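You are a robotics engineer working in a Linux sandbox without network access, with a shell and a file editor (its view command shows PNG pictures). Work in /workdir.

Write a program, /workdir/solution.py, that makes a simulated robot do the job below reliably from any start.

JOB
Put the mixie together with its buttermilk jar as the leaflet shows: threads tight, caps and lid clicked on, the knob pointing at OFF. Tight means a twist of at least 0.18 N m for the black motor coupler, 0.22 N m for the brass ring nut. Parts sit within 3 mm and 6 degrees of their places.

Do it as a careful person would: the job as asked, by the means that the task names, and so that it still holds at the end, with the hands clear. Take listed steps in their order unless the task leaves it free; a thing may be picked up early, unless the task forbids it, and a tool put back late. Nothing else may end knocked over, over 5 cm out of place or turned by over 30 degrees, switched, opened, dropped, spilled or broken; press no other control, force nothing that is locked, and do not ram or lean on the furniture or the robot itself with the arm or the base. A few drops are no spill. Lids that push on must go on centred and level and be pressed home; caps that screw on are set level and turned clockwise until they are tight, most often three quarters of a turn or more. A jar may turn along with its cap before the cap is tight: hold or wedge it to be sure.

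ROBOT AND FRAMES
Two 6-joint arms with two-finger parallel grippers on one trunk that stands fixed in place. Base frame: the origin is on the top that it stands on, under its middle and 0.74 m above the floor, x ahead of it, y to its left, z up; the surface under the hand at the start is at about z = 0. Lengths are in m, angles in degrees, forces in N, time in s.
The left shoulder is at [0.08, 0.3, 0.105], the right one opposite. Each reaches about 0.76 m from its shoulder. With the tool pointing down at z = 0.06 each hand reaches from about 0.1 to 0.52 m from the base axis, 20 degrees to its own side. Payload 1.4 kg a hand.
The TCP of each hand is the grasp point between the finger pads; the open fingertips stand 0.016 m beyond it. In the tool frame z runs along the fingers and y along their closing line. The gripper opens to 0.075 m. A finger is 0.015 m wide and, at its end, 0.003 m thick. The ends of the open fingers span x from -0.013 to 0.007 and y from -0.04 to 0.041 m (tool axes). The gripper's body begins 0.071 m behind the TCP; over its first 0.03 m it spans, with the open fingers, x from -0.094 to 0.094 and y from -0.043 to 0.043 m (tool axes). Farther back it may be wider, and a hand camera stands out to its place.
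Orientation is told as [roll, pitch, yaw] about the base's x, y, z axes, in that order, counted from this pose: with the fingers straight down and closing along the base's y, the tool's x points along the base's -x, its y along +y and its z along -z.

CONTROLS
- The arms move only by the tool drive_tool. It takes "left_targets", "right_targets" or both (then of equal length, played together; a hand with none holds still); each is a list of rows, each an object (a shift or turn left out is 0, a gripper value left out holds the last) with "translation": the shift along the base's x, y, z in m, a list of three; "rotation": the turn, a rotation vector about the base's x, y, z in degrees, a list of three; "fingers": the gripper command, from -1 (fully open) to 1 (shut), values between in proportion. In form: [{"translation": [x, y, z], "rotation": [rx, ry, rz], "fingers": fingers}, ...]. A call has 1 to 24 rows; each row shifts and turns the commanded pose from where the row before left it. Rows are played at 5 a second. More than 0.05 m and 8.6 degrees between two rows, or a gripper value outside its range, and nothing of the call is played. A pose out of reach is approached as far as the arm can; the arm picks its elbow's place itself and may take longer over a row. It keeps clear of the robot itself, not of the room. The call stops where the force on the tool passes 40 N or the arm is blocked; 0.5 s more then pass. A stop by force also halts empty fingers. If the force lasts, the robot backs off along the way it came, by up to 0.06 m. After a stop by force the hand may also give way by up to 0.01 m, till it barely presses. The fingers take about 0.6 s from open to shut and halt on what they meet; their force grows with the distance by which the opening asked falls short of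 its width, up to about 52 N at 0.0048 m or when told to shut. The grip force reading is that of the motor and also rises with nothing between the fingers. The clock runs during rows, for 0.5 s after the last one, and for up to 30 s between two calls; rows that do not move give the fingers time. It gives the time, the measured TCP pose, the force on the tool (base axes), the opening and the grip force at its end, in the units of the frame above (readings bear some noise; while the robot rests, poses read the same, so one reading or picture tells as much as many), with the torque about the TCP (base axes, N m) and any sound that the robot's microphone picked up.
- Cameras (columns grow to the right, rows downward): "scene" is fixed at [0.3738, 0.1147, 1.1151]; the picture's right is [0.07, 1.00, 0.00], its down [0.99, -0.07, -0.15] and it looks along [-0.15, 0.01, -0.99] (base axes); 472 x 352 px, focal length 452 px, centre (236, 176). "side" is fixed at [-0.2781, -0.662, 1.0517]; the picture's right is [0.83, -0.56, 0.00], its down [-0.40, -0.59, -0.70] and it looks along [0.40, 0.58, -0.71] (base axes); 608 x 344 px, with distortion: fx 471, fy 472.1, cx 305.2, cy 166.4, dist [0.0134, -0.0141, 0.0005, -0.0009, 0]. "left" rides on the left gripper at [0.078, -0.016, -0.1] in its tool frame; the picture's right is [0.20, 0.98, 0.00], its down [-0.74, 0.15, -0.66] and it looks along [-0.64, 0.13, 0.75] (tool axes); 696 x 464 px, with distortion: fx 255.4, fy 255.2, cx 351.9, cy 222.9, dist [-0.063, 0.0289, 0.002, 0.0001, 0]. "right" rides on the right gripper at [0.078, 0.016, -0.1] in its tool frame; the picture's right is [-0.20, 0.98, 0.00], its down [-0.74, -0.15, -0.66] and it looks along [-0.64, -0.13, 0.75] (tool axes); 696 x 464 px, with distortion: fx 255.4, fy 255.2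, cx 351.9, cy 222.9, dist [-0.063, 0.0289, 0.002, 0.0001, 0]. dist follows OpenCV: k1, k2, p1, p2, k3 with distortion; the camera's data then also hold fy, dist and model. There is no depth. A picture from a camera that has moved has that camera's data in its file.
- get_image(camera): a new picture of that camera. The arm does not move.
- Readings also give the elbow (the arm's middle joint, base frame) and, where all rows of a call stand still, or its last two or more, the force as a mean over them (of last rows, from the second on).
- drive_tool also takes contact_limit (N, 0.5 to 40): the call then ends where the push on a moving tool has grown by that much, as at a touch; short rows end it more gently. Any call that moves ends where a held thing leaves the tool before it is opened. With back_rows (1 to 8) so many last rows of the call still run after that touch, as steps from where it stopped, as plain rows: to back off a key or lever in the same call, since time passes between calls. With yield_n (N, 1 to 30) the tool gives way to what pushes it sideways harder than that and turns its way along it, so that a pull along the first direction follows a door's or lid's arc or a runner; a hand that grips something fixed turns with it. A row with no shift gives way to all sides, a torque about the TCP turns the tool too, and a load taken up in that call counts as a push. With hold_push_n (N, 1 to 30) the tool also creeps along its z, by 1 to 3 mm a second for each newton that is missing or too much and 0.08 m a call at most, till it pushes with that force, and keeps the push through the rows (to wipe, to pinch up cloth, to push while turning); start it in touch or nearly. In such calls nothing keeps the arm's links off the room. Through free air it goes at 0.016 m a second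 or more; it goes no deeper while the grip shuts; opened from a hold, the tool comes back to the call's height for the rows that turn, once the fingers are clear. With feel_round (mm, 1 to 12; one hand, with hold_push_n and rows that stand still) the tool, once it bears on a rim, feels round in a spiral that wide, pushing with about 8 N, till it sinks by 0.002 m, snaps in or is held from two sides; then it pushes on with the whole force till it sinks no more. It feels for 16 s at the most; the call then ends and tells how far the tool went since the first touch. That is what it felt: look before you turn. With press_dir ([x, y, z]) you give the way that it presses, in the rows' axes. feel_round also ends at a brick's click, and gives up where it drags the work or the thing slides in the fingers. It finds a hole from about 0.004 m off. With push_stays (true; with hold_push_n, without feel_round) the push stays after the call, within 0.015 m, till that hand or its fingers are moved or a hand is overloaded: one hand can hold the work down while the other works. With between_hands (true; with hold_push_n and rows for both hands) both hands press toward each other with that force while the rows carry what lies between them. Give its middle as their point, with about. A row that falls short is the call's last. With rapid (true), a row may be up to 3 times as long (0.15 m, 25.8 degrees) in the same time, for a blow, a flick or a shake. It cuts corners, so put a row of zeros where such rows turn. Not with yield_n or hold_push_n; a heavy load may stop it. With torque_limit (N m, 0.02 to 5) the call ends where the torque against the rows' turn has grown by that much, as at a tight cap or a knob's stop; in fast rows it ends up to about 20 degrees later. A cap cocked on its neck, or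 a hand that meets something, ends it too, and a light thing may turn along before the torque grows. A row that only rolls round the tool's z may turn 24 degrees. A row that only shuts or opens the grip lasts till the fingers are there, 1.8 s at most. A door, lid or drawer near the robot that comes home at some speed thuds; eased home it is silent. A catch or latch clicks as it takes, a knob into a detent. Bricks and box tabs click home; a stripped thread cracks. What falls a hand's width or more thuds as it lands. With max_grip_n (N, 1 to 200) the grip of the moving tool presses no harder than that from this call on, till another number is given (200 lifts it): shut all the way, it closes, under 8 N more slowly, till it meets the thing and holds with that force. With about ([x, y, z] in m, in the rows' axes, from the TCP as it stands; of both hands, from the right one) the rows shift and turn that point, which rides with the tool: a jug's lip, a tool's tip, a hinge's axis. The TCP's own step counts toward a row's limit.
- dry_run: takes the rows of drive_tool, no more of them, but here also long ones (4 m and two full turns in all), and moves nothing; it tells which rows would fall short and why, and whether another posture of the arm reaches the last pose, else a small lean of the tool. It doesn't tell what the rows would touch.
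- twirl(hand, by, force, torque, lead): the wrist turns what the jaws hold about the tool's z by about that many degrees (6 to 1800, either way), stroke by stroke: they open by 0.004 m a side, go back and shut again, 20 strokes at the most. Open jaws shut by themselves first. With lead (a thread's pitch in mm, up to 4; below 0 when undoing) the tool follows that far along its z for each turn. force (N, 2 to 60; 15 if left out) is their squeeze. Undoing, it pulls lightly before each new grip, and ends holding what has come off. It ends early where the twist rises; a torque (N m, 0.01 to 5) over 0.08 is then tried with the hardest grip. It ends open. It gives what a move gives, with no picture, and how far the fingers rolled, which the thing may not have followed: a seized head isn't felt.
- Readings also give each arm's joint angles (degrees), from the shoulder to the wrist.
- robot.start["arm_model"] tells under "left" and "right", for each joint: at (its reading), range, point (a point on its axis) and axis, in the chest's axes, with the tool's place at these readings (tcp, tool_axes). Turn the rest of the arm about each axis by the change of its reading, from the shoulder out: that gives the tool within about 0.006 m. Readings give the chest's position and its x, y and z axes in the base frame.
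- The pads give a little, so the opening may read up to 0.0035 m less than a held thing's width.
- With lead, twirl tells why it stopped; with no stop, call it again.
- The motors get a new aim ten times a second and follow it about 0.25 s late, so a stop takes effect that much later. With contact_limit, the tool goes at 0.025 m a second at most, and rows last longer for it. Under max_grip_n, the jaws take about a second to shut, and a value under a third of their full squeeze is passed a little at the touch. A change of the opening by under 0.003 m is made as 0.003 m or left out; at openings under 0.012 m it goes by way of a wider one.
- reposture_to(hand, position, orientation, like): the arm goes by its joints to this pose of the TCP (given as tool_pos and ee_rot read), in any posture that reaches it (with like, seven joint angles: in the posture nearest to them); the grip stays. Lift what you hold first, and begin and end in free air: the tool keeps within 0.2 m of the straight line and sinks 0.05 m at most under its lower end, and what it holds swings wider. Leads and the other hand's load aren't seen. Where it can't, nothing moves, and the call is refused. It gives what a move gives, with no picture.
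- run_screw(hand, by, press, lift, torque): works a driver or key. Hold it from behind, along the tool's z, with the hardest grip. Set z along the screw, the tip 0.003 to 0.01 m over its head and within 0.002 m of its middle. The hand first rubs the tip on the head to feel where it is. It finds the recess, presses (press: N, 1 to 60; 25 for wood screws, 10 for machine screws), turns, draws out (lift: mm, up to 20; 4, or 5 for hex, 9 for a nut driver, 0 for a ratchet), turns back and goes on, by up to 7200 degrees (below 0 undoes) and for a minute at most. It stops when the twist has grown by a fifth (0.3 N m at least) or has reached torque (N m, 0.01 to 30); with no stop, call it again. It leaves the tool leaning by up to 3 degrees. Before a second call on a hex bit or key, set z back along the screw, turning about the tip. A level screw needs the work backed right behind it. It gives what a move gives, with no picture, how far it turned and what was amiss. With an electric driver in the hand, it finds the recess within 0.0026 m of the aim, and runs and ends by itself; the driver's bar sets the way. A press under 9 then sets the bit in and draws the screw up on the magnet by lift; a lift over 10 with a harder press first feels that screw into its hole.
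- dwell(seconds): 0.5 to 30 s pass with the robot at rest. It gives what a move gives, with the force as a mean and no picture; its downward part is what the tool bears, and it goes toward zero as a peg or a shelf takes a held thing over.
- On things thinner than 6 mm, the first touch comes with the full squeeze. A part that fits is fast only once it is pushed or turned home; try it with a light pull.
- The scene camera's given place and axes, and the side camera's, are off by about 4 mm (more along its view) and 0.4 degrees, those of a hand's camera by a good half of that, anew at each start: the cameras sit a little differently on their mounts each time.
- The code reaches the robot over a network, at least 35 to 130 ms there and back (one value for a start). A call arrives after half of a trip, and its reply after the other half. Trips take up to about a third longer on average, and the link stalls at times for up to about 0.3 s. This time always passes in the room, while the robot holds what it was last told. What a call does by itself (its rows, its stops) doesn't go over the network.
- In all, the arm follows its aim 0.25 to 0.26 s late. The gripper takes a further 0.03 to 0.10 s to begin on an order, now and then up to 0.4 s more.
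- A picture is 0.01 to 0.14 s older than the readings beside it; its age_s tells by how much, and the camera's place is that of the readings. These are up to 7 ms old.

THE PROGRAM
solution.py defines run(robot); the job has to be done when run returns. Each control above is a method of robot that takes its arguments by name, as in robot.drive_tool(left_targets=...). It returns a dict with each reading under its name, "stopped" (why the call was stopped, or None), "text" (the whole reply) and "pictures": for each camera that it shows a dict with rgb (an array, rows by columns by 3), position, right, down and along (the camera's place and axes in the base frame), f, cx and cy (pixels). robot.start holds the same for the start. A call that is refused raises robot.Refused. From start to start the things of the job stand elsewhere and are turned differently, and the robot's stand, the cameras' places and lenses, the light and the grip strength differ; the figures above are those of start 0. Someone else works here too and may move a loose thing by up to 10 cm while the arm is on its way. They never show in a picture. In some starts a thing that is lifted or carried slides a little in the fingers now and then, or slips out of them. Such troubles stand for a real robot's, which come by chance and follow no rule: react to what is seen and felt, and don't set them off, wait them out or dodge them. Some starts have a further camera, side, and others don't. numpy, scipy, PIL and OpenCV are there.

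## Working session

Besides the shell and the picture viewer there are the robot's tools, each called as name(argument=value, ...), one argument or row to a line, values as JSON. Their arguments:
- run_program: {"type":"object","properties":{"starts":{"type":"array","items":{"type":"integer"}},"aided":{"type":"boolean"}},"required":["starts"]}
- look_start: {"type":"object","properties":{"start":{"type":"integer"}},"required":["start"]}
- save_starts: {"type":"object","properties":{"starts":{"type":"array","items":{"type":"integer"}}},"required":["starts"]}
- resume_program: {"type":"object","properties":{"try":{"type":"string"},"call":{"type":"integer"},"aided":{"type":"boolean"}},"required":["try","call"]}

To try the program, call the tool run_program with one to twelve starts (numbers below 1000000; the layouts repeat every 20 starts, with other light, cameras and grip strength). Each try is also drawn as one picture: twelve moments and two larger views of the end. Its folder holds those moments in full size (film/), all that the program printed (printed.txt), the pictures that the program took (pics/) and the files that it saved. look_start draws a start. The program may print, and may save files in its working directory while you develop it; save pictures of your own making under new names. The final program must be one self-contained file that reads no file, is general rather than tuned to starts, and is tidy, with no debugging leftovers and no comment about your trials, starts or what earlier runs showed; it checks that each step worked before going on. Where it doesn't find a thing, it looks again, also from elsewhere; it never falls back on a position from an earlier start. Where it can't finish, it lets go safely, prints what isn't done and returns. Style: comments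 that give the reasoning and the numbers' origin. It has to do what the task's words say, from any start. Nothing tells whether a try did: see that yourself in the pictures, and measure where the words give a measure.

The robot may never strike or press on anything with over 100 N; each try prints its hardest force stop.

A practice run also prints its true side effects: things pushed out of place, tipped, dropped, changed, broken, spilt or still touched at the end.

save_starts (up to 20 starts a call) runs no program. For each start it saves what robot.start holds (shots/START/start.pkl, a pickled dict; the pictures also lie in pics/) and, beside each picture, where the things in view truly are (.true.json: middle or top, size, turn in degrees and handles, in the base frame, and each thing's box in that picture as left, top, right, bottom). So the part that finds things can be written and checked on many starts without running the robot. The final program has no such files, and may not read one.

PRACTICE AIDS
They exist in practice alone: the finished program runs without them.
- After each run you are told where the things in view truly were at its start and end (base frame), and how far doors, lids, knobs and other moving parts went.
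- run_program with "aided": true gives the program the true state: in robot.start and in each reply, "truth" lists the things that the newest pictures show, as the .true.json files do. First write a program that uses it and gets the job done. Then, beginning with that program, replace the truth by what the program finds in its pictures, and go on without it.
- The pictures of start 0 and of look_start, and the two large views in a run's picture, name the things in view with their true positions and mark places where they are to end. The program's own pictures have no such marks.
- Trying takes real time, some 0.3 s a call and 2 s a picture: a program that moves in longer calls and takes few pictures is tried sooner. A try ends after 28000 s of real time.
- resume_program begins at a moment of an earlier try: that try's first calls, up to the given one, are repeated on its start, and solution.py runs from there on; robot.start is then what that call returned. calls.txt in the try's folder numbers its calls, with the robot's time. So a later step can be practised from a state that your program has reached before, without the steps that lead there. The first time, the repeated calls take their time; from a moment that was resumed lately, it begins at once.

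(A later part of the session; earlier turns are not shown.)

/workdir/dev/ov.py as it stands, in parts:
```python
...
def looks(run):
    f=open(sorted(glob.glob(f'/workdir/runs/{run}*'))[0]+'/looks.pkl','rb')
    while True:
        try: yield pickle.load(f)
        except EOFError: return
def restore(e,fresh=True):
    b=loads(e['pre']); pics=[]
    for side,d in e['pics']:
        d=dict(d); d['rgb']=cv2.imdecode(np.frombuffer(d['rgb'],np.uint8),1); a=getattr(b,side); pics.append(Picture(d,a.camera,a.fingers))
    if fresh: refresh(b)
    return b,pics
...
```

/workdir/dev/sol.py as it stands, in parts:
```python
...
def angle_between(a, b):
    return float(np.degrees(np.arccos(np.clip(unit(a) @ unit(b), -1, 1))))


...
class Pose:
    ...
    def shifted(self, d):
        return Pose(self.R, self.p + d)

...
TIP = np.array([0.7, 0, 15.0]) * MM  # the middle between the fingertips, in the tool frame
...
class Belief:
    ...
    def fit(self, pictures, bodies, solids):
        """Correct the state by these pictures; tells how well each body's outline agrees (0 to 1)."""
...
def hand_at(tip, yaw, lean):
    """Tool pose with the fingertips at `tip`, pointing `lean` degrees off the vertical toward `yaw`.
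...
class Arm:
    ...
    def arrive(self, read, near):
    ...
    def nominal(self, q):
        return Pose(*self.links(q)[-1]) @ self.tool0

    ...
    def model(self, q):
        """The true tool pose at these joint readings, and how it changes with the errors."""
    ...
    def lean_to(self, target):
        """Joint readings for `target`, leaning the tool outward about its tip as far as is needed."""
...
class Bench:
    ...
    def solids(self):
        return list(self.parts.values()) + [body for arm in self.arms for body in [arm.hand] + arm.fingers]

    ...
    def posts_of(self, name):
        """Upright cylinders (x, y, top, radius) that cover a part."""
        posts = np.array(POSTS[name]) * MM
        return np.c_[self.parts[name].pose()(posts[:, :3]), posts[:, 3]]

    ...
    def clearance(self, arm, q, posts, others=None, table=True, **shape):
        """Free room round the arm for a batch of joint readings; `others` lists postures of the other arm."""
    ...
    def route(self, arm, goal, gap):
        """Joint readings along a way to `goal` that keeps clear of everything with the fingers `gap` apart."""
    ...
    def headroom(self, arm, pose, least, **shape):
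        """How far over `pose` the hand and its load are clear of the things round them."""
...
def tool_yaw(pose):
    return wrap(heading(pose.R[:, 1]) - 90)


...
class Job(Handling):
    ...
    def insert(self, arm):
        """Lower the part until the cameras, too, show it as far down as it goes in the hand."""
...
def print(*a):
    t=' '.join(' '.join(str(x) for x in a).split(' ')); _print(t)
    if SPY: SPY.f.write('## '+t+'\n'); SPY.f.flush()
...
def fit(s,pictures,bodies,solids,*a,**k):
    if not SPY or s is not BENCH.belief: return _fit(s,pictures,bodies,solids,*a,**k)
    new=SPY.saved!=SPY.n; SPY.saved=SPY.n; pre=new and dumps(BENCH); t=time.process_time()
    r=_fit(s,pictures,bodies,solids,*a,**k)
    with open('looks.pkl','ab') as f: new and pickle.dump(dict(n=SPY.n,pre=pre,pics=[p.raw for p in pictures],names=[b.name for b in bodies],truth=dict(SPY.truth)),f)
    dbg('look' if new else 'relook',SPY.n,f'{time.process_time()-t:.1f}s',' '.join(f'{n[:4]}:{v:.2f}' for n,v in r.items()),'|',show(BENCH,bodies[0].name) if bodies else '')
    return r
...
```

```bash
cd /workdir; awk '/CHECKPOINT stopper [0-9]/{f=1} /CHECKPOINT knob [0-9]/{f=0} f && /^#/ && !/settle|rest|lower/' runs/056_start260/calls.log | cut -c1-250
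```

```text
#  CHECKPOINT stopper 736 t 1267.8 real 2483
#  grip stopper right 6 8
#  look 738 0.1s stop:0.79 fing:0.90 | stopper [ 451. -259.8 3.7] tilt[0.2 0.3] yaw -0.2 TRUE [ 447. -260. 4.] top 25 tilt 0 yaw 0.0
#  relook 738 0.1s stop:0.80 fing:0.90 | stopper [ 450.3 -260.2 3.6] tilt[0.8 0.3] yaw -0.3 TRUE [ 447. -260. 4.] top 25 tilt 0 yaw 0.0
#  look 740 0.1s stop:0.80 fing:0.88 | stopper [ 451. -259.8 3.7] tilt[0.3 0.3] yaw -0.3 TRUE [ 447. -260. 4.] top 25 tilt 0 yaw 0.0
#  look 742 0.1s stop:0.81 fing:0.86 | stopper [ 451. -259.8 3.7] tilt[0.3 0.3] yaw -0.3 TRUE [ 447. -260. 4.] top 25 tilt 0 yaw 0.0
#  look 749 0.1s stop:0.87 fing:0.87 | stopper [ 450.5 -259.9 32.5] tilt[0.6 0.5] yaw -0.1 TRUE [ 447. -260. 33.] top 54 tilt 0 yaw 0.0
#  relook 749 0.1s stop:0.86 fing:0.87 | stopper [ 450.3 -259.9 32.4] tilt[1.1 0.6] yaw -0.0 TRUE [ 447. -260. 33.] top 54 tilt 0 yaw 0.0
#  look 751 0.1s stop:0.86 moto:0.89 fing:0.82 | stopper [245.4 -66.8 40.1] tilt[-0.3 0.5] yaw 46.2 rel [-126.5 -154.3 39.7] TRUE [242. -67. 39.] top 61 tilt 1 yaw 46.0
#  relook 751 0.1s stop:0.87 moto:0.89 fing:0.82 | stopper [245.4 -66.8 39.9] tilt[-0. 0.8] yaw 46.3 rel [-126.5 -154.3 39.5] TRUE [242. -67. 39.] top 61 tilt 1 yaw 46.0
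#  look 755 0.1s stop:0.82 fing:0.85 | stopper [245.7 -66.1 4.7] tilt[0.5 0.2] yaw 46.0 TRUE [242. -66. 4.] top 25 tilt 0 yaw 46.0
#  relook 755 0.1s stop:0.82 fing:0.85 | stopper [245.5 -66.3 4.9] tilt[0.9 0.2] yaw 46.1 TRUE [242. -66. 4.] top 25 tilt 0 yaw 46.0
#  grip stopper left -63 28
#  look 759 0.1s stop:0.10 fing:0.91 | stopper [245.7 -66.1 4.7] tilt[0.5 0.2] yaw 46.0 TRUE [ 269. -132. 0.] top 41 tilt 91 yaw 109.0
#  relook 759 0.1s stop:0.11 fing:0.91 | stopper [245.7 -66.1 4.7] tilt[0.5 0.2] yaw 46.0 TRUE [ 269. -132. 0.] top 41 tilt 91 yaw 109.0
#  relook 759 0.1s stop:0.14 fing:0.91 | stopper [245.7 -66.1 4.7] tilt[ 0.7 -0.1] yaw 46.0 TRUE [ 269. -132. 0.] top 41 tilt 91 yaw 109.0
## stopper: the stopper is not where it was
#  FIND stopper
#  look 764 0.1s stop:0.10 fing:0.90 | motor [364.4 93.2 -0.1] tilt[ 0.4 -0.1] yaw 2.6 TRUE [362. 92. 0.] top 117 tilt 0 yaw 2.0
#  look 770 0.2s moto:0.84 jar:0.27 foot:0.74 lid:0.60 stop:0.01 fing:0.81 | motor [364.4 93.2 -0.1] tilt[ 0.4 -0.1] yaw 2.6 TRUE [362. 92. 0.] top 117 tilt 0 yaw 2.0
#  look 772 0.1s lid:0.58 stop:0.01 fing:0.91 | spacer [365.2 93.1 165.7] tilt[-0. -0.1] yaw -29.6 rel [ -0.3 0.1 165.8] TRUE [361. 92. 165.] top 173 tilt 0 yaw -31.0
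#  look 774 0.1s moto:0.80 fing:0.92 | motor [364.5 93.2 -0. ] tilt[ 0.4 -0.1] yaw 2.6 TRUE [362. 92. 0.] top 117 tilt 0 yaw 2.0
#  look 776 0.0s stop:0.01 fing:0.88 | stopper [245.6 -66.1 4.6] tilt[0.5 0.2] yaw 46.0 TRUE [ 269. -132. 0.] top 40 tilt 90 yaw 106.0
#  look 779 0.2s moto:0.77 jar:0.77 foot:0.51 lid:0.67 fing:0.87 | motor [364.7 93.1 -0.1] tilt[ 0.3 -0.1] yaw 2.5 TRUE [362. 92. 0.] top 117 tilt 0 yaw 2.0
#  look 781 0.0s fing:0.89 | stopper [245.7 -66.2 4.7] tilt[0.5 0.2] yaw 46.0 TRUE [ 269. -132. 0.] top 40 tilt 90 yaw 106.0
#  look 783 0.1s fing:0.96 | jar [365.9 93.8 148.9] tilt[ 0.5 -0.1] yaw 0.7 rel [ 0.3 0.8 149. ] TRUE [361.6 93.3 148. ] top 216 tilt 0 yaw 1.0
#  sight stopper 0.82 [ 272.6 -133.9 7.7] 0 []
#  adopt stopper
#  look 786 0.0s stop:0.63 fing:0.86 | stopper [ 271.7 -131.1 4.9] tilt[0. 0.] yaw 0.0 TRUE [ 269. -132. 0.] top 40 tilt 90 yaw 106.0
#  look 788 0.1s knob:0.87 fing:0.83 | jar [365.9 93.7 148.9] tilt[ 0.5 -0.1] yaw 0.7 rel [ 0.3 0.8 149. ] TRUE [361.6 93.3 148. ] top 216 tilt 0 yaw 1.0
#  look 790 0.1s moto:0.75 jar:0.41 knob:0.89 foot:0.40 lid:0.47 fing:0.86 | motor [364.7 93.2 -0.1] tilt[ 0.3 -0.1] yaw 2.5 TRUE [362. 92. 0.] top 117 tilt 0 yaw 2.0
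#  look 792 0.0s fing:0.92 |
#  look 794 0.0s fing:0.94 | stopper [ 271.7 -131.1 4.9] tilt[0. 0.] yaw 0.0 TRUE [ 269. -132. 0.] top 40 tilt 90 yaw 106.0
#  look 796 0.0s fing:0.94 | stopper [ 271.7 -131.1 4.9] tilt[0. 0.] yaw 0.0 TRUE [ 269. -132. 0.] top 40 tilt 90 yaw 106.0
#  look 798 0.1s knob:0.86 fing:0.90 | motor [364.7 93.2 -0.1] tilt[ 0.3 -0.1] yaw 2.5 TRUE [362. 92. 0.] top 117 tilt 0 yaw 2.0
#  look 801 0.1s moto:0.87 jar:0.45 knob:0.86 lid:0.68 fing:0.91 | motor [364.6 93.2 -0.1] tilt[ 0.3 -0.1] yaw 2.5 TRUE [362. 92. 0.] top 117 tilt 0 yaw 2.0
#  look 803 0.1s knob:0.87 fing:0.91 | jar [365.7 93.9 148.9] tilt[ 0.5 -0.1] yaw 0.7 rel [ 0.3 0.9 149. ] TRUE [361.6 93.3 148. ] top 216 tilt 0 yaw 1.0
#  look 805 0.0s fing:0.93 |
#  look 807 0.1s fing:0.94 | jar [365.7 93.9 148.9] tilt[ 0.5 -0.1] yaw 0.7 rel [ 0.3 0.9 149. ] TRUE [361.6 93.3 148. ] top 216 tilt 0 yaw 1.0
#  CHECKPOINT stopper 807 t 1417.8 real 2655
#  grip stopper left -64 28
#  look 810 0.1s stop:0.48 fing:0.90 | stopper [ 272.8 -134.5 8.2] tilt[0. 0.] yaw 0.0 TRUE [ 269. -132. 0.] top 40 tilt 90 yaw 106.0
#  relook 810 0.1s stop:0.56 fing:0.90 | stopper [ 272.3 -133.3 10.2] tilt[-1.5 1.1] yaw 0.0 TRUE [ 269. -132. 0.] top 40 tilt 90 yaw 106.0
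#  JUMP stopper 1
#  relook 810 0.1s stop:0.60 fing:0.90 | stopper [ 272.4 -132.1 11.8] tilt[-4.6 0.9] yaw 0.0 TRUE [ 269. -132. 0.] top 40 tilt 90 yaw 106.0
#  JUMP stopper 2.5
#  look 812 0.1s stop:0.48 fing:0.91 | stopper [ 272.8 -132.4 11.3] tilt[-5.6 1.1] yaw -0.5 TRUE [ 269. -132. 0.] top 40 tilt 90 yaw 106.0
#  look 814 0.1s stop:0.37 fing:0.91 | stopper [ 272.9 -132.5 11.1] tilt[-5.6 1.1] yaw -0.5 TRUE [ 269. -132. 0.] top 40 tilt 90 yaw 106.0
#  look 820 0.1s stop:0.47 fing:0.90 | stopper [ 272.9 -129.5 32.8] tilt[-5.8 -0.4] yaw -0.8 TRUE [ 268. -129. 23.] top 65 tilt 88 yaw 109.0
#  relook 820 0.1s stop:0.51 fing:0.90 | stopper [ 272.5 -129.3 35.8] tilt[-11.2 9.4] yaw -0.9 rel [-101.9 -218.2 35.6] TRUE [ 268. -129. 23.] top 65 tilt 88 yaw 109.0
#  relook 820 0.1s stop:0.57 fing:0.90 | stopper [ 272.5 -129.2 36.1] tilt[-12.1 10.3] yaw -0.4 rel [-102. -218.1 35.9] TRUE [ 268. -129. 23.] top 65 tilt 88 yaw 109.0
#  JUMP stopper 2.5
#  look 822 0.1s stop:0.53 jar:0.39 lid:0.55 fing:0.90 | stopper [369.2 93.1 261. ] tilt[-11.9 7.3] yaw 29.5 rel [ 3. 0.1 261.1] TRUE [363. 93. 250.] top 289 tilt 88 yaw 139.0
#  relook 822 0.1s stop:0.61 jar:0.45 lid:0.55 fing:0.90 | stopper [369.9 92.4 260.7] tilt[-14.9 9.1] yaw 30.3 rel [ 3.7 -0.6 260.8] TRUE [363. 93. 250.] top 289 tilt 88 yaw 139.0
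#  JUMP stopper 1
#  relook 822 0.1s stop:0.67 jar:0.43 lid:0.55 fing:0.90 | stopper [371. 91.9 260.6] tilt[-17.2 9.7] yaw 30.8 rel [ 4.7 -1.2 260.7] TRUE [363. 93. 250.] top 289 tilt 88 yaw 139.0
#  JUMP stopper 2.5
## stopper: the stopper has slid in the fingers
#  look 827 0.1s stop:0.65 fing:0.82 | stopper [336. -70.4 42.5] tilt[-1.2 -0.1] yaw 9.9 rel [ -36.1 -162.1 42.7] TRUE [331. -72. 31.] top 73 tilt 108 yaw -180.0
#  relook 827 0.1s stop:0.66 fing:0.82 | stopper [336. -70.5 42.6] tilt[-1.6 0.1] yaw 9.8 rel [ -36. -162.2 42.8] TRUE [331. -72. 31.] top 73 tilt 108 yaw -180.0
#  look 831 0.1s stop:0.09 fing:0.85 | stopper [335.7 -70.9 11.4] tilt[-0.7 0.1] yaw 10.1 TRUE [317. -48. 4.] top 25 tilt 0 yaw 43.0
#  relook 831 0.1s stop:0.08 fing:0.85 | stopper [335.7 -70.9 11.4] tilt[-0.7 0.1] yaw 10.1 TRUE [317. -48. 4.] top 25 tilt 0 yaw 43.0
#  relook 831 0.1s stop:0.11 fing:0.85 | stopper [335.7 -70.9 11.4] tilt[-0.6 0.1] yaw 10.1 TRUE [317. -48. 4.] top 25 tilt 0 yaw 43.0
#  sight stopper 0.86 [319.3 -47.4 5.7] 0 []
#  adopt stopper
#  relook 831 0.1s stop:0.70 fing:0.85 | stopper [319.7 -47.4 5.5] tilt[ 0.1 -0. ] yaw -0.0 TRUE [317. -48. 4.] top 25 tilt 0 yaw 43.0
## stopper: the stopper was moved
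#  CHECKPOINT stopper 834 t 1471.1 real 2730
#  grip stopper left -38 28
#  look 836 0.1s stop:0.78 foot:0.73 moto:0.64 fing:0.88 | stopper [320. -47.1 5. ] tilt[ 0.1 -0. ] yaw 0.1 TRUE [317. -48. 4.] top 25 tilt 0 yaw 43.0
#  relook 836 0.1s stop:0.80 foot:0.75 moto:0.61 fing:0.88 | stopper [319.7 -46.8 5.1] tilt[ 0.9 -0.1] yaw -0.0 TRUE [317. -48. 4.] top 25 tilt 0 yaw 43.0
#  look 838 0.1s stop:0.77 foot:0.44 moto:0.68 fing:0.87 | stopper [320. -47.2 4.7] tilt[0.2 0. ] yaw 0.1 TRUE [317. -48. 4.] top 25 tilt 0 yaw 43.0
#  look 840 0.1s stop:0.71 foot:0.41 moto:0.55 fing:0.84 | stopper [320.1 -47.4 4.5] tilt[0.2 0. ] yaw 0.0 TRUE [317. -48. 4.] top 25 tilt 0 yaw 43.0
#  look 845 0.1s stop:0.79 jar:0.30 foot:0.65 moto:0.72 fing:0.85 | stopper [319.8 -46.8 81.8] tilt[ 0.7 -0.7] yaw -0.3 rel [ -51.3 -137.7 81.7] TRUE [317. -47. 81.] top 103 tilt 1 yaw 41.0
#  relook 845 0.1s stop:0.80 jar:0.30 foot:0.65 moto:0.72 fing:0.85 | stopper [320.1 -46.9 81.6] tilt[ 0.7 -0.7] yaw -0.1 rel [ -51.1 -137.9 81.6] TRUE [317. -47. 81.] top 103 tilt 1 yaw 41.0
#  look 847 0.1s stop:0.85 jar:0.49 lid:0.58 fing:0.91 | stopper [365.5 92.9 261.1] tilt[-1.1 0.7] yaw 4.1 rel [ -0.6 0.1 261.1] TRUE [360. 92. 260.] top 282 tilt 2 yaw 46.0
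#  relook 847 0.1s stop:0.85 jar:0.52 lid:0.59 fing:0.91 | stopper [366.1 92.6 260.7] tilt[-1. 0.6] yaw 4.0 rel [ -0. -0.2 260.8] TRUE [360. 92. 260.] top 282 tilt 2 yaw 46.0
#  look 851 0.2s stop:0.84 jar:0.82 lid:0.65 fing:0.88 foot:0.72 moto:0.87 | stopper [365.3 93.2 261.3] tilt[-1.1 0.7] yaw 4.1 rel [ -0.8 0.4 261.3] TRUE [360. 93. 260.] top 282 tilt 2 yaw 46.0
#  relook 851 0.3s stop:0.84 jar:0.81 lid:0.65 fing:0.88 foot:0.72 moto:0.87 | stopper [365.3 93.2 261.3] tilt[-1.1 0.7] yaw 4.1 rel [ -0.9 0.4 261.3] TRUE [360. 93. 260.] top 282 tilt 2 yaw 46.0
#  look 854 0.3s stop:0.83 jar:0.80 foot:0.73 lid:0.76 moto:0.86 fing:0.88 | stopper [365.8 93.6 242.7] tilt[ 1. -0.6] yaw 4.4 rel [ -0.2 0.9 242.7] TRUE [361. 93. 242.] top 263 tilt 1 yaw 46.0
#  relook 854 0.3s stop:0.83 jar:0.80 foot:0.75 lid:0.75 moto:0.86 fing:0.88 | stopper [365.8 93.6 242.6] tilt[ 1.2 -0.7] yaw 4.4 rel [ -0.2 0.8 242.6] TRUE [361. 93. 242.] top 263 tilt 1 yaw 46.0
#  look 860 0.3s stop:0.82 jar:0.79 foot:0.74 lid:0.78 moto:0.86 fing:0.88 | stopper [366. 93.8 241.5] tilt[ 0.4 -0.1] yaw 4.1 rel [ 0. 1. 241.5] TRUE [361. 93. 241.] top 262 tilt 0 yaw 46.0
#  relook 860 0.3s stop:0.82 jar:0.79 foot:0.74 lid:0.77 moto:0.85 fing:0.88 | stopper [365.9 93.9 241.5] tilt[ 0.6 -0.2] yaw 4.1 rel [ -0.1 1.1 241.6] TRUE [361. 93. 241.] top 262 tilt 0 yaw 46.0
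#  miss [-0.1 0.4 11.4]
#  CHECKPOINT stopper over 860 t 1510.2 real 2794
#  look 874 0.3s stop:0.83 jar:0.76 foot:0.69 lid:0.78 moto:0.86 fing:0.87 | stopper [365.7 93.1 231.6] tilt[-0.5 0.8] yaw 4.3 rel [ -0.1 0.2 231.6] TRUE [361. 92. 231.] top 253 tilt 2 yaw 46.0
#  relook 874 0.3s stop:0.84 jar:0.76 foot:0.68 lid:0.78 moto:0.86 fing:0.87 | stopper [365.4 93.3 231.6] tilt[0.1 0.5] yaw 4.3 rel [ -0.3 0.5 231.6] TRUE [361. 92. 231.] top 253 tilt 2 yaw 46.0
#  CHECKPOINT stopper down 874 t 1535.7 real 2926
#  look 878 0.4s stop:0.61 jar:0.83 lid:0.71 fing:0.87 foot:0.71 moto:0.89 | stopper [365.5 93.4 231.1] tilt[1. 0.4] yaw 4.3 rel [ -0.3 0.5 231.2] TRUE [361. 93. 231.] top 252 tilt 0 yaw 45.0
#  relook 878 0.3s stop:0.62 jar:0.83 lid:0.71 fing:0.87 foot:0.71 moto:0.88 | stopper [365.4 93.5 231.1] tilt[1.5 0.1] yaw 4.3 rel [ -0.4 0.6 231.1] TRUE [361. 93. 231.] top 252 tilt 0 yaw 45.0
#  look 880 0.1s stop:0.73 jar:0.47 lid:0.68 fing:0.76 | stopper [365.5 93.4 231.1] tilt[1.1 0.3] yaw 4.3 rel [ -0.3 0.6 231.2] TRUE [361. 93. 231.] top 252 tilt 0 yaw 45.0
#  look 882 0.1s stop:0.72 jar:0.48 lid:0.67 fing:0.71 | stopper [365.5 93.4 231.1] tilt[1.1 0.2] yaw 4.3 rel [ -0.2 0.6 231.2] TRUE [361. 93. 231.] top 252 tilt 0 yaw 45.0
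#  press [-0.1 0.8 2.2] 4 [ 1.7 -1.9 1.6]
#  press [-0.5 0.9 1.3] 8 [-0.8 0.3 1.8]
#  press [-0.8 0.8 0.6] 11 [-0.5 1.1 5.5]
#  press [-0.9 1.2 -0.7] 15 [-0.7 0.3 9.1]
#  look 891 0.4s stop:0.66 jar:0.82 lid:0.67 fing:0.76 foot:0.72 moto:0.88 | stopper [365.5 93.4 230.8] tilt[1.2 0.1] yaw 4.3 rel [ -0.2 0.6 230.8] TRUE [361. 93. 230.] top 251 tilt 0 yaw 45.0
#  relook 891 0.3s stop:0.77 jar:0.83 lid:0.68 fing:0.76 foot:0.71 moto:0.88 | stopper [365.4 93.3 229.9] tilt[1.2 0.2] yaw 4.3 rel [ -0.3 0.6 229.9] TRUE [361. 93. 230.] top 251 tilt 0 yaw 45.0
#  JUMP stopper 1
#  HOME? stopper [-0.3 -0. -0.2] 1.2 0
```

```bash
cd /workdir; grep -n -A22 "^#  look 751" runs/056_start260/calls.log | cut -c1-260; ls -la runs/056_start260/looks.pkl; cat dev/ov.py | head -50; ls runs/056_start260/film
```

```text
1512:#  look 751 0.1s stop:0.86 moto:0.89 fing:0.82 | stopper [245.4 -66.8 40.1] tilt[-0.3 0.5] yaw 46.2 rel [-126.5 -154.3 39.7] TRUE [242. -67. 39.] top 61 tilt 1 yaw 46.0
1513-#  relook 751 0.1s stop:0.87 moto:0.89 fing:0.82 | stopper [245.4 -66.8 39.9] tilt[-0. 0.8] yaw 46.3 rel [-126.5 -154.3 39.5] TRUE [242. -67. 39.] top 61 tilt 1 yaw 46.0
1514-752 t1309.2 drive r n8 [-0.2 0.3 -40.2] [0.1 -0.1 0.] -> [244.3 -69.3 31.5] [-2.1 -7.6 52.4] F[1.2 1.1 4.2] T[-0.04 0.09 0.0] g30.5/40.1
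1515-753 t1310.8 drive r n5 [1.1 -0.2 4.5] [-0.4 -0.4 0.2] [-0.27] -> [244.1 -70.5 30.6] [-2.1 -7.3 52.3] F[-0.1 0.1 0.7] T[-0.01 0.0 0.0] g47.5/0.1
1516-754 t1312.6 drive r n6 [0.2 -1.1 31.2] [-0.1 0.1 -0.1] -> [243.9 -71.2 59.] [-2.1 -7.1 52.4] F[-0.4 -0.3 -1.6] T[0.06 -0.02 0.01] g47.5/0.1
1517-755 image right
1518-#  look 755 0.1s stop:0.82 fing:0.85 | stopper [245.7 -66.1 4.7] tilt[0.5 0.2] yaw 46.0 TRUE [242. -66. 4.] top 25 tilt 0 yaw 46.0
1519-#  relook 755 0.1s stop:0.82 fing:0.85 | stopper [245.5 -66.3 4.9] tilt[0.9 0.2] yaw 46.1 TRUE [242. -66. 4.] top 25 tilt 0 yaw 46.0
1520-#  grip stopper left -63 28
1521-756 t1320.7 drive r n24 [-2.9 -443.3 149.] [0.1 -10. -102.2] -> [243. -513.7 208.7] [-2.3 -18.5 -49.5] F[2.7 -1.4 1.1] T[0.03 0.01 0.01] g47.5/0.1
1522-757 t1321.7 drive r n2 [0. 0. 0.] [0. 0. 0.] -> [243.2 -513.6 208.6] [-2.3 -18.4 -49.5] F[-0.1 -0.7 0.5] T[-0.02 -0.03 0.03] g47.5/0.0
1523-#  rest [ 1.6 0. -3.1]
1524-758 t1326.1 drive l n17 [-119.4 -159. -207.] [1.8 -1.6 -29.5] [-0.27] -> [241.3 -60.4 76.] [1.2 -28.1 -65.6] F[-0.1 1.4 0.2] T[-0.02 0.0 -0.02] g48.9/0.1
1525-#  rest [-1.5 1. 3.2]
1526-759 image left
1527-#  look 759 0.1s stop:0.10 fing:0.91 | stopper [245.7 -66.1 4.7] tilt[0.5 0.2] yaw 46.0 TRUE [ 269. -132. 0.] top 41 tilt 91 yaw 109.0
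1528-#  relook 759 0.1s stop:0.11 fing:0.91 | stopper [245.7 -66.1 4.7] tilt[0.5 0.2] yaw 46.0 TRUE [ 269. -132. 0.] top 41 tilt 91 yaw 109.0
1529-#  relook 759 0.1s stop:0.14 fing:0.91 | stopper [245.7 -66.1 4.7] tilt[ 0.7 -0.1] yaw 46.0 TRUE [ 269. -132. 0.] top 41 tilt 91 yaw 109.0
1530-## stopper: the stopper is not where it was
1531-760 t1327.9 drive r n3 [-0.1 0.1 0.7] [-0. -0.2 -0.] -> [242.5 -513.8 209.1] [-2.3 -18.4 -49.6] F[-0.2 0.7 -1.5] T[-0.01 -0.01 -0.02] g47.5/0.0
1532-#  rest [ 0.8 -0.3 -2.7]
1533-761 t1329.5 drive l n5 [-1.3 0.8 2.6] [-0.3 -0.2 -0.2] -> [240.9 -59.9 75.6] [1.2 -28.1 -65.6] F[0.4 -2.0 -0.9] T[0.01 0.0 -0.01] g48.9/0.0
1534-762 t1331.1 drive r n5 [0.6 -0.2 -2.] [0.2 0.6 0.1] -> [242.5 -513.9 209.1] [-2.3 -18.4 -49.7] F[0.9 0.2 1.1] T[0.0 0.0 -0.03] g47.5/0.1
-rw-r--r-- 1 agent agent 227086792 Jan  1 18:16 runs/056_start260/looks.pkl
"""ov.py RUN n[,n..] [name] [half_mm] [mode]: crops of saved looks, raw + overlay after refit. mode: r raw only, p prior only"""
import sys,glob; sys.path.insert(0,'/workdir/dev')
import sol; from sol import *
def looks(run):
    f=open(sorted(glob.glob(f'/workdir/runs/{run}*'))[0]+'/looks.pkl','rb')
    while True:
        try: yield pickle.load(f)
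        except EOFError: return
def restore(e,fresh=True):
    b=loads(e['pre']); pics=[]
    for side,d in e['pics']:
        d=dict(d); d['rgb']=cv2.imdecode(np.frombuffer(d['rgb'],np.uint8),1); a=getattr(b,side); pics.append(Picture(d,a.camera,a.fingers))
    if fresh: refresh(b)
    return b,pics
def crop(b,p,centre,half,bodies,size=400):
    cam=p.camera.pose(); q=cam.inv()(centre); uv=p.project(q); h=half*p.focal[0]/max(q[2],.03); k=size/2/h
    up=p.project(cam.inv()(centre+.002*Z))-uv; a=np.arctan2(up[0],-up[1]); Rm=k*np.array([[np.cos(a),np.sin(a)],[-np.sin(a),np.cos(a)]])
    M=np.c_[Rm,size/2-Rm@uv]; im=cv2.warpAffine(p.rgb,M,(size,size),flags=cv2.INTER_CUBIC)
    im=(255*np.clip(im/max(np.percentile(im,99.5),1),0,1)**.7).astype(np.uint8); o=im.copy()
    for t in b.belief.outlines(p,bodies+p.fingers,b.solids()) if bodies else []:
        d,w=t.measure(2)
        for x,ok in zip(t.uv@Rm.T+M[:,2],(w>.5)&(np.abs(d)<1)): cv2.circle(o,tuple((x*8).astype(int).tolist()),8,(0,255,0) if ok else (255,0,255),-1,cv2.LINE_AA,3)
    return im,o
def sheet(t,cols=4):
    t=t+[np.zeros_like(t[0])]*(-len(t)%cols if len(t)>cols else 0)
    cv2.imwrite('/workdir/pics/o.png',np.vstack([np.hstack(t[i:i+cols]) for i in range(0,len(t),cols)])[...,::-1])
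if __name__=='__main__':
    a=sys.argv+['']*4; ns=[int(x) for x in a[2].split(',')]; tiles=[]
    for e in looks(a[1]):
        if e['n'] in ns:
            b,pics=restore(e); bodies=[b.parts[n] for n in e['names']]; name=a[3] or e['names'][0]
            if 'p' not in a[5]: r=b.belief.fit(pics,bodies,b.solids()); print(e['n'],{k:round(v,2) for k,v in r.items()},show(b,name))
            for p in pics:
                if 'L' in a[5] and p is not pics[0] or 'R' in a[5] and p is not pics[-1]: continue
                c=crop(b,p,b.parts[name].pose()(Z*b.parts[name].shapes[0][0].rz[:,1].max()*(.9 if name=='motor' else .5)),float(a[4] or 40)*MM,bodies,350); tiles+=c[:1] if 'r' in a[5] else c[1:] if 'o' in a[5] else c
    sheet(tiles)
00_0s.png
01_67s.png
02_106s.png
03_179s.png
04_253s.png
05_400s.png
06_556s.png
07_811s.png
08_953s.png
09_1174s.png
10_1371s.png
11_1673s.png
```

```bash
cd /workdir; cat > dev/m4.py <<'EOF'
import sys; sys.path.insert(0,'/workdir/dev')
from ov import *
sol.dbg=lambda *a:None
for e in looks('056_start260'):
    if e['n']==755: break
b,pics=restore(e); b.belief.fit(pics,[b.parts[n] for n in e['names']],b.solids())
for arm,q in ((b.right,b.right.lean_to(hand_at(np.array([0.25,-0.52,0.2]),-50,20))),):
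    way=b.route(arm,q,None); post=b.posts_of('stopper')
    for k in way[:9]:
        p=arm.model(k)[0]; print(p(TIP)*1e3,round(tool_yaw(p)),round(angle_between(p.R[:,2],-Z)),round(1e3*b.clearance(arm,k,post,[],table=False)))
    arm.arrive(arm.nominal(q),q)
arm=b.left
grip=[g for g in [hand_at(np.array([.2455,-.0663,.0047+.0133]),-63,28)]][0]
hover=b.headroom(arm,grip,.0115+.03,gap=.0478); print(hover)
way=b.route(arm,arm.lean_to(grip.shifted(hover*Z)),.0478)
for k in way[12:]:
    p=arm.model(k)[0]; print(p(TIP)*1e3,round(tool_yaw(p)),round(angle_between(p.R[:,2],-Z)),round(1e3*b.clearance(arm,k,post,[],table=False)))
EOF
python3 dev/m4.py; ls runs/056_start260/pics | awk -F_ '$1>=800 && $1<=830' | grep png | tr '\n' ' '
```

```text
[244.7 -67.6  43. ] 52 8 22
[261.9 -80.6  50.7] 48 8 28
[278.7 -95.5  58.1] 43 9 36
[ 294.2 -111.5   65.5] 39 9 50
[ 308.4 -128.7   72.6] 35 10 69
[ 321.3 -146.9   79.7] 30 10 90
[ 332.8 -166.1   86.6] 26 11 111
[ 342.7 -186.1   93.4] 22 12 133
[ 351.1 -206.8  100.1] 18 12 155
0.041499999999999995
[318.3 -58.7 218.7] -56 39 196
[311.5 -65.6 208.3] -57 38 185
[304.6 -71.5 197.1] -58 37 174
[297.9 -76.3 185.3] -59 36 162
[291.2 -79.9 172.8] -60 35 149
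[284.7 -82.5 159.8] -61 35 136
[278.3 -83.8 146.4] -61 34 123
[272.2 -84.  132.5] -62 33 109
[266.3 -83.  118.3] -62 32 95
[260.6 -80.7 103.8] -63 31 80
[255.3 -77.2  89.1] -63 30 66
[250.3 -72.4  74.3] -63 29 51
[245.5 -66.3  59.5] -63 28 36
807_right.png 809_right.png 813_right.png 817_left.png 822_left.png 828_right.png 830_right.png 
```

```bash
cd /workdir; python3 dev/ov.py 056_start260 755,759,786,810,814,820,827,831 stopper 90 r
```

```text
755 {'stopper': 0.82, 'finger': 0.85} stopper [245.7 -66.1   4.7] tilt[0.5 0.2] yaw 46.0
759 {'stopper': 0.1, 'finger': 0.91} stopper [245.7 -66.1   4.7] tilt[0.5 0.2] yaw 46.0
786 {'stopper': 0.63, 'finger': 0.86} stopper [ 271.7 -131.1    4.9] tilt[0. 0.] yaw 0.0
810 {'stopper': 0.48, 'finger': 0.9} stopper [ 272.8 -134.5    8.2] tilt[0. 0.] yaw 0.0
814 {'stopper': 0.37, 'finger': 0.91} stopper [ 272.9 -132.5   11.1] tilt[-5.6  1.1] yaw -0.5
820 {'stopper': 0.47, 'finger': 0.9} stopper [ 272.9 -129.5   32.8] tilt[-5.8 -0.4] yaw -0.8
827 {'stopper': 0.65, 'finger': 0.82} stopper [336.  -70.4  42.5] tilt[-1.2 -0.1] yaw 9.9 rel [ -36.1 -162.1   42.7]
831 {'stopper': 0.09, 'finger': 0.85} stopper [335.7 -70.9  11.4] tilt[-0.7  0.1] yaw 10.1
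```

View /workdir/pics/o.png

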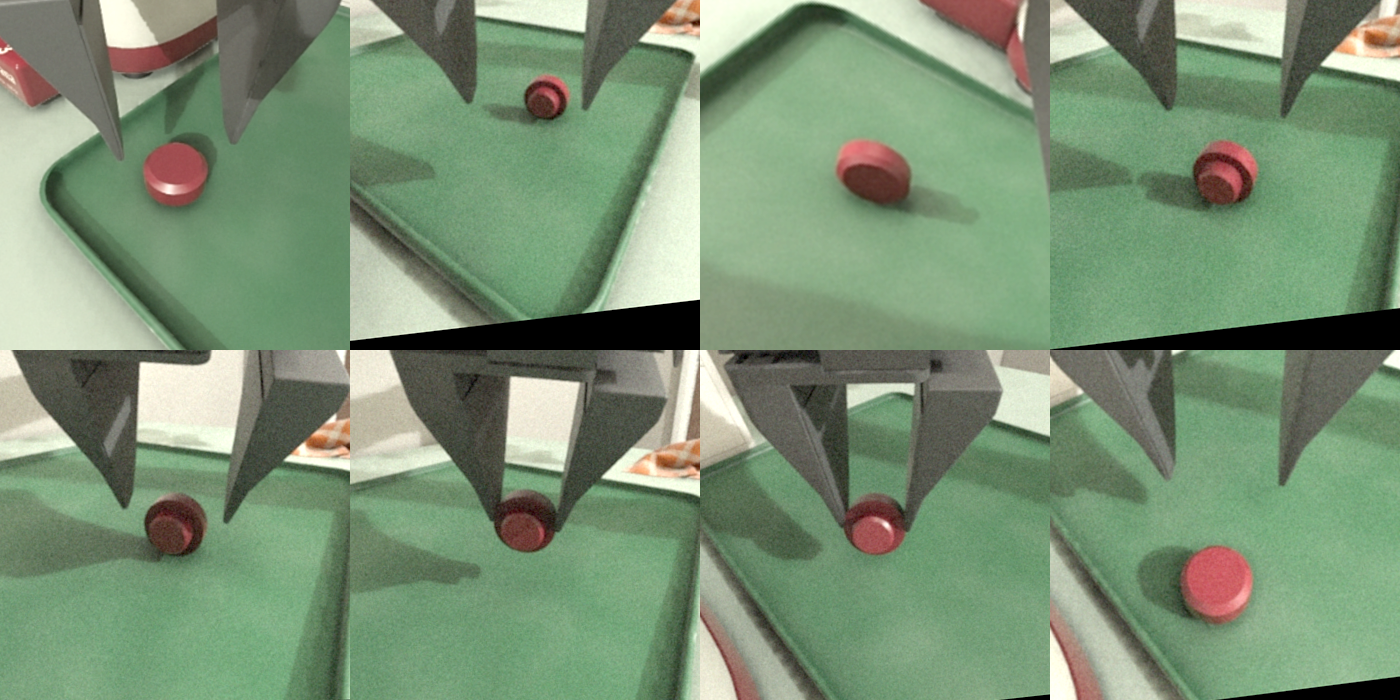

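```bash
cd /workdir; cat runs/0{20,27,29,30,3[0-9],42,45,56}_*/printed.txt | grep -E "moved|not where|slipped|slid|out of sight|nowhere" | sed 's/^[a-z]*: //' | sort | uniq -c | sort -k3,3 -k1,1nr; echo; for f in runs/0[2-5]*/calls.log; do grep -E "look" $f | grep -oE "\| [a-z]+ .*TRUE.* tilt [0-9]+" | awk -v f=$f '{t=$NF; if (t>25) c[$2]++} END{for(k in c) print f,k,c[k]}'; done; ls -d runs/0{20,27,29,30,3[0-9],42,45,56}_* | wc -l
```

```text
     11 the coupler was moved
      1 the coupler has slid in the fingers
      1 the coupler is not where it was
      1 the foot is not where it was
      1 the foot slipped out of the fingers
      2 the jar slipped out of the fingers
      2 the jar was moved
      1 the jar has slid in the fingers
      1 the jar is not where it was
      2 the knob was moved
      3 the lid was moved
      2 the lid slipped out of the fingers
      1 the lid is not where it was
      1 the nut slipped out of the fingers
      6 the shield was moved
      4 the spindle is not where it was
      5 the stopper was moved
      1 the stopper has slid in the fingers
      1 the stopper is not where it was
      5 the whipper slipped out of the fingers
      4 the whipper was moved

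runs/056_start260/calls.log stopper 21
138
```

```bash
cd /workdir; cat > solution.py <<'EOF'
def run(robot):
    r = robot.get_image(camera='scene')
    for t in r['truth']:
        if 'stopper' in t['name']:
            print(t)
EOF
sed -n 754,760p runs/056_start260/calls.txt
```

```text
754 1312.6 s drive_tool
755 1312.7 s get_image
756 1320.7 s drive_tool
757 1321.7 s drive_tool
758 1326.1 s drive_tool
759 1326.2 s get_image
760 1327.9 s drive_tool
```

resume_program(
  try="056_start260",
  call=757,
  aided=true,
)

```text
start 260: the program ran to its end; ended at 1322 s after 1 calls; force stops 0; side effects: none; picture: runs/057_start260/film.png
truly, at the start (base frame, m): mixie motor middle [0.332, 0.091, 0.059], turned -88.0 degrees; grey drip shield middle [0.242, -0.065, 0.008], turned -90.0 degrees; jar spindle middle [0.242, -0.225, 0.042], turned -90.0 degrees; black jar foot middle [0.242, 0.464, 0.037], turned -90.0 degrees; red seal middle [0.224, 0.29, 0.015], turned -90.0 degrees; steel mixie jar middle [0.41, 0.432, 0.038], turned -90.0 degrees; orange spacer middle [0.314, 0.289, 0.016], turned -90.0 degrees; wavy whipper middle [0.332, -0.16, 0.01], turned -90.0 degrees; black motor coupler middle [0.242, -0.145, 0.014], turned -90.0 degrees; brass ring nut middle [0.332, -0.07, 0.01], turned -90.0 degrees; blue spindle cap middle [0.332, -0.25, 0.013], turned -90.0 degrees; white jar lid middle [0.442, -0.11, 0.018], turned -90.0 degrees; red lid stopper middle [0.447, -0.26, 0.015], turned -90.0 degrees; speed knob middle [0.409, 0.289, 0.013], turned -90.0 degrees; teal tray middle [0.334, 0.389, 0.011], turned -90.0 degrees; dark green tray middle [0.357, -0.17, 0.007], turned -90.0 degrees
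truly, at the end (base frame, m): mixie motor middle [0.332, 0.091, 0.059], turned -88.0 degrees; grey drip shield middle [0.361, 0.093, 0.104], turned -58.0 degrees; jar spindle middle [0.361, 0.092, 0.157], turned -55.0 degrees; black jar foot middle [0.36, 0.089, 0.133], turned 152.0 degrees; red seal middle [0.361, 0.092, 0.145], turned -151.0 degrees; steel mixie jar middle [0.362, 0.072, 0.182], turned -89.0 degrees; orange spacer middle [0.361, 0.092, 0.169], turned -121.0 degrees; wavy whipper middle [0.361, 0.092, 0.179], turned -57.0 degrees; black motor coupler middle [0.362, 0.092, 0.117], turned -52.0 degrees; brass ring nut middle [0.361, 0.092, 0.157], turned -79.0 degrees; blue spindle cap middle [0.361, 0.092, 0.194], turned -61.0 degrees; white jar lid middle [0.362, 0.093, 0.224], turned -92.0 degrees; red lid stopper middle [0.242, -0.066, 0.015], turned -44.0 degrees; speed knob middle [0.409, 0.289, 0.013], turned -90.0 degrees; dishcloth middle [0.156, -0.497, 0.019], its own corners [[0.114, -0.474, 0.001], [0.111, -0.553, 0.007], [0.253, -0.544, 0.002], [0.3, -0.422, 0.001]], 27% lying open; mixie leaflet middle [0.638, 0.11, 0.133], turned -90.0 degrees
{'name': 'red lid stopper', 'centre': [0.242, -0.066, 0.015], 'size': [0.032, 0.032, 0.021], 'yaw': -44.0, 'tilt': 0, 'foot_top_z': [0.004, 0.025]}
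```

```bash
cd /workdir; cat > solution.py <<'EOF'
def run(robot):
    print([l for l in robot.start['text'].split('\n') if 'heard' in l or 'left_tool' in l])
    for k in range(3):
        r = robot.get_image(camera='left')
        print([t for t in r['truth'] if 'stopper' in t['name']])
        robot.dwell(seconds=0.5)
EOF
```

```text
(no output)
```

resume_program(
  try="056_start260",
  call=758,
  aided=true,
)

```text
start 260: the program ran to its end; ended at 1330 s after 6 calls; force stops 0; side effects: none; picture: runs/058_start260/film.png
truly, at the start (base frame, m): mixie motor middle [0.332, 0.091, 0.059], turned -88.0 degrees; grey drip shield middle [0.242, -0.065, 0.008], turned -90.0 degrees; jar spindle middle [0.242, -0.225, 0.042], turned -90.0 degrees; black jar foot middle [0.242, 0.464, 0.037], turned -90.0 degrees; red seal middle [0.224, 0.29, 0.015], turned -90.0 degrees; steel mixie jar middle [0.41, 0.432, 0.038], turned -90.0 degrees; orange spacer middle [0.314, 0.289, 0.016], turned -90.0 degrees; wavy whipper middle [0.332, -0.16, 0.01], turned -90.0 degrees; black motor coupler middle [0.242, -0.145, 0.014], turned -90.0 degrees; brass ring nut middle [0.332, -0.07, 0.01], turned -90.0 degrees; blue spindle cap middle [0.332, -0.25, 0.013], turned -90.0 degrees; white jar lid middle [0.442, -0.11, 0.018], turned -90.0 degrees; red lid stopper middle [0.447, -0.26, 0.015], turned -90.0 degrees; speed knob middle [0.409, 0.289, 0.013], turned -90.0 degrees; teal tray middle [0.334, 0.389, 0.011], turned -90.0 degrees; dark green tray middle [0.357, -0.17, 0.007], turned -90.0 degrees
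truly, at the end (base frame, m): mixie motor middle [0.332, 0.091, 0.059], turned -88.0 degrees; black jar foot middle [0.36, 0.089, 0.133], turned 152.0 degrees; steel mixie jar middle [0.362, 0.072, 0.182], turned -89.0 degrees; white jar lid middle [0.362, 0.093, 0.224], turned -92.0 degrees; red lid stopper middle [0.269, -0.132, 0.02], turned 16.0 degrees; speed knob middle [0.409, 0.289, 0.013], turned -90.0 degrees; dark green tray middle [0.357, -0.17, 0.007], turned -90.0 degrees; dishcloth middle [0.156, -0.497, 0.019], its own corners [[0.114, -0.474, 0.001], [0.111, -0.553, 0.007], [0.253, -0.544, 0.002], [0.3, -0.422, 0.001]], 27% lying open; mixie leaflet middle [0.638, 0.11, 0.133], turned -90.0 degrees
['left_tool_pos: [0.2415, -0.0606, 0.0761]']
[{'name': 'red lid stopper', 'centre': [0.269, -0.132, 0.02], 'size': [0.032, 0.032, 0.021], 'yaw': 19.0, 'tilt': 91, 'foot_top_z': [0.0, 0.041]}]
[{'name': 'red lid stopper', 'centre': [0.269, -0.132, 0.02], 'size': [0.032, 0.032, 0.021], 'yaw': 16.0, 'tilt': 90, 'foot_top_z': [0.0, 0.04]}]
[{'name': 'red lid stopper', 'centre': [0.269, -0.132, 0.02], 'size': [0.032, 0.032, 0.021], 'yaw': 16.0, 'tilt': 90, 'foot_top_z': [0.0, 0.04]}]
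```

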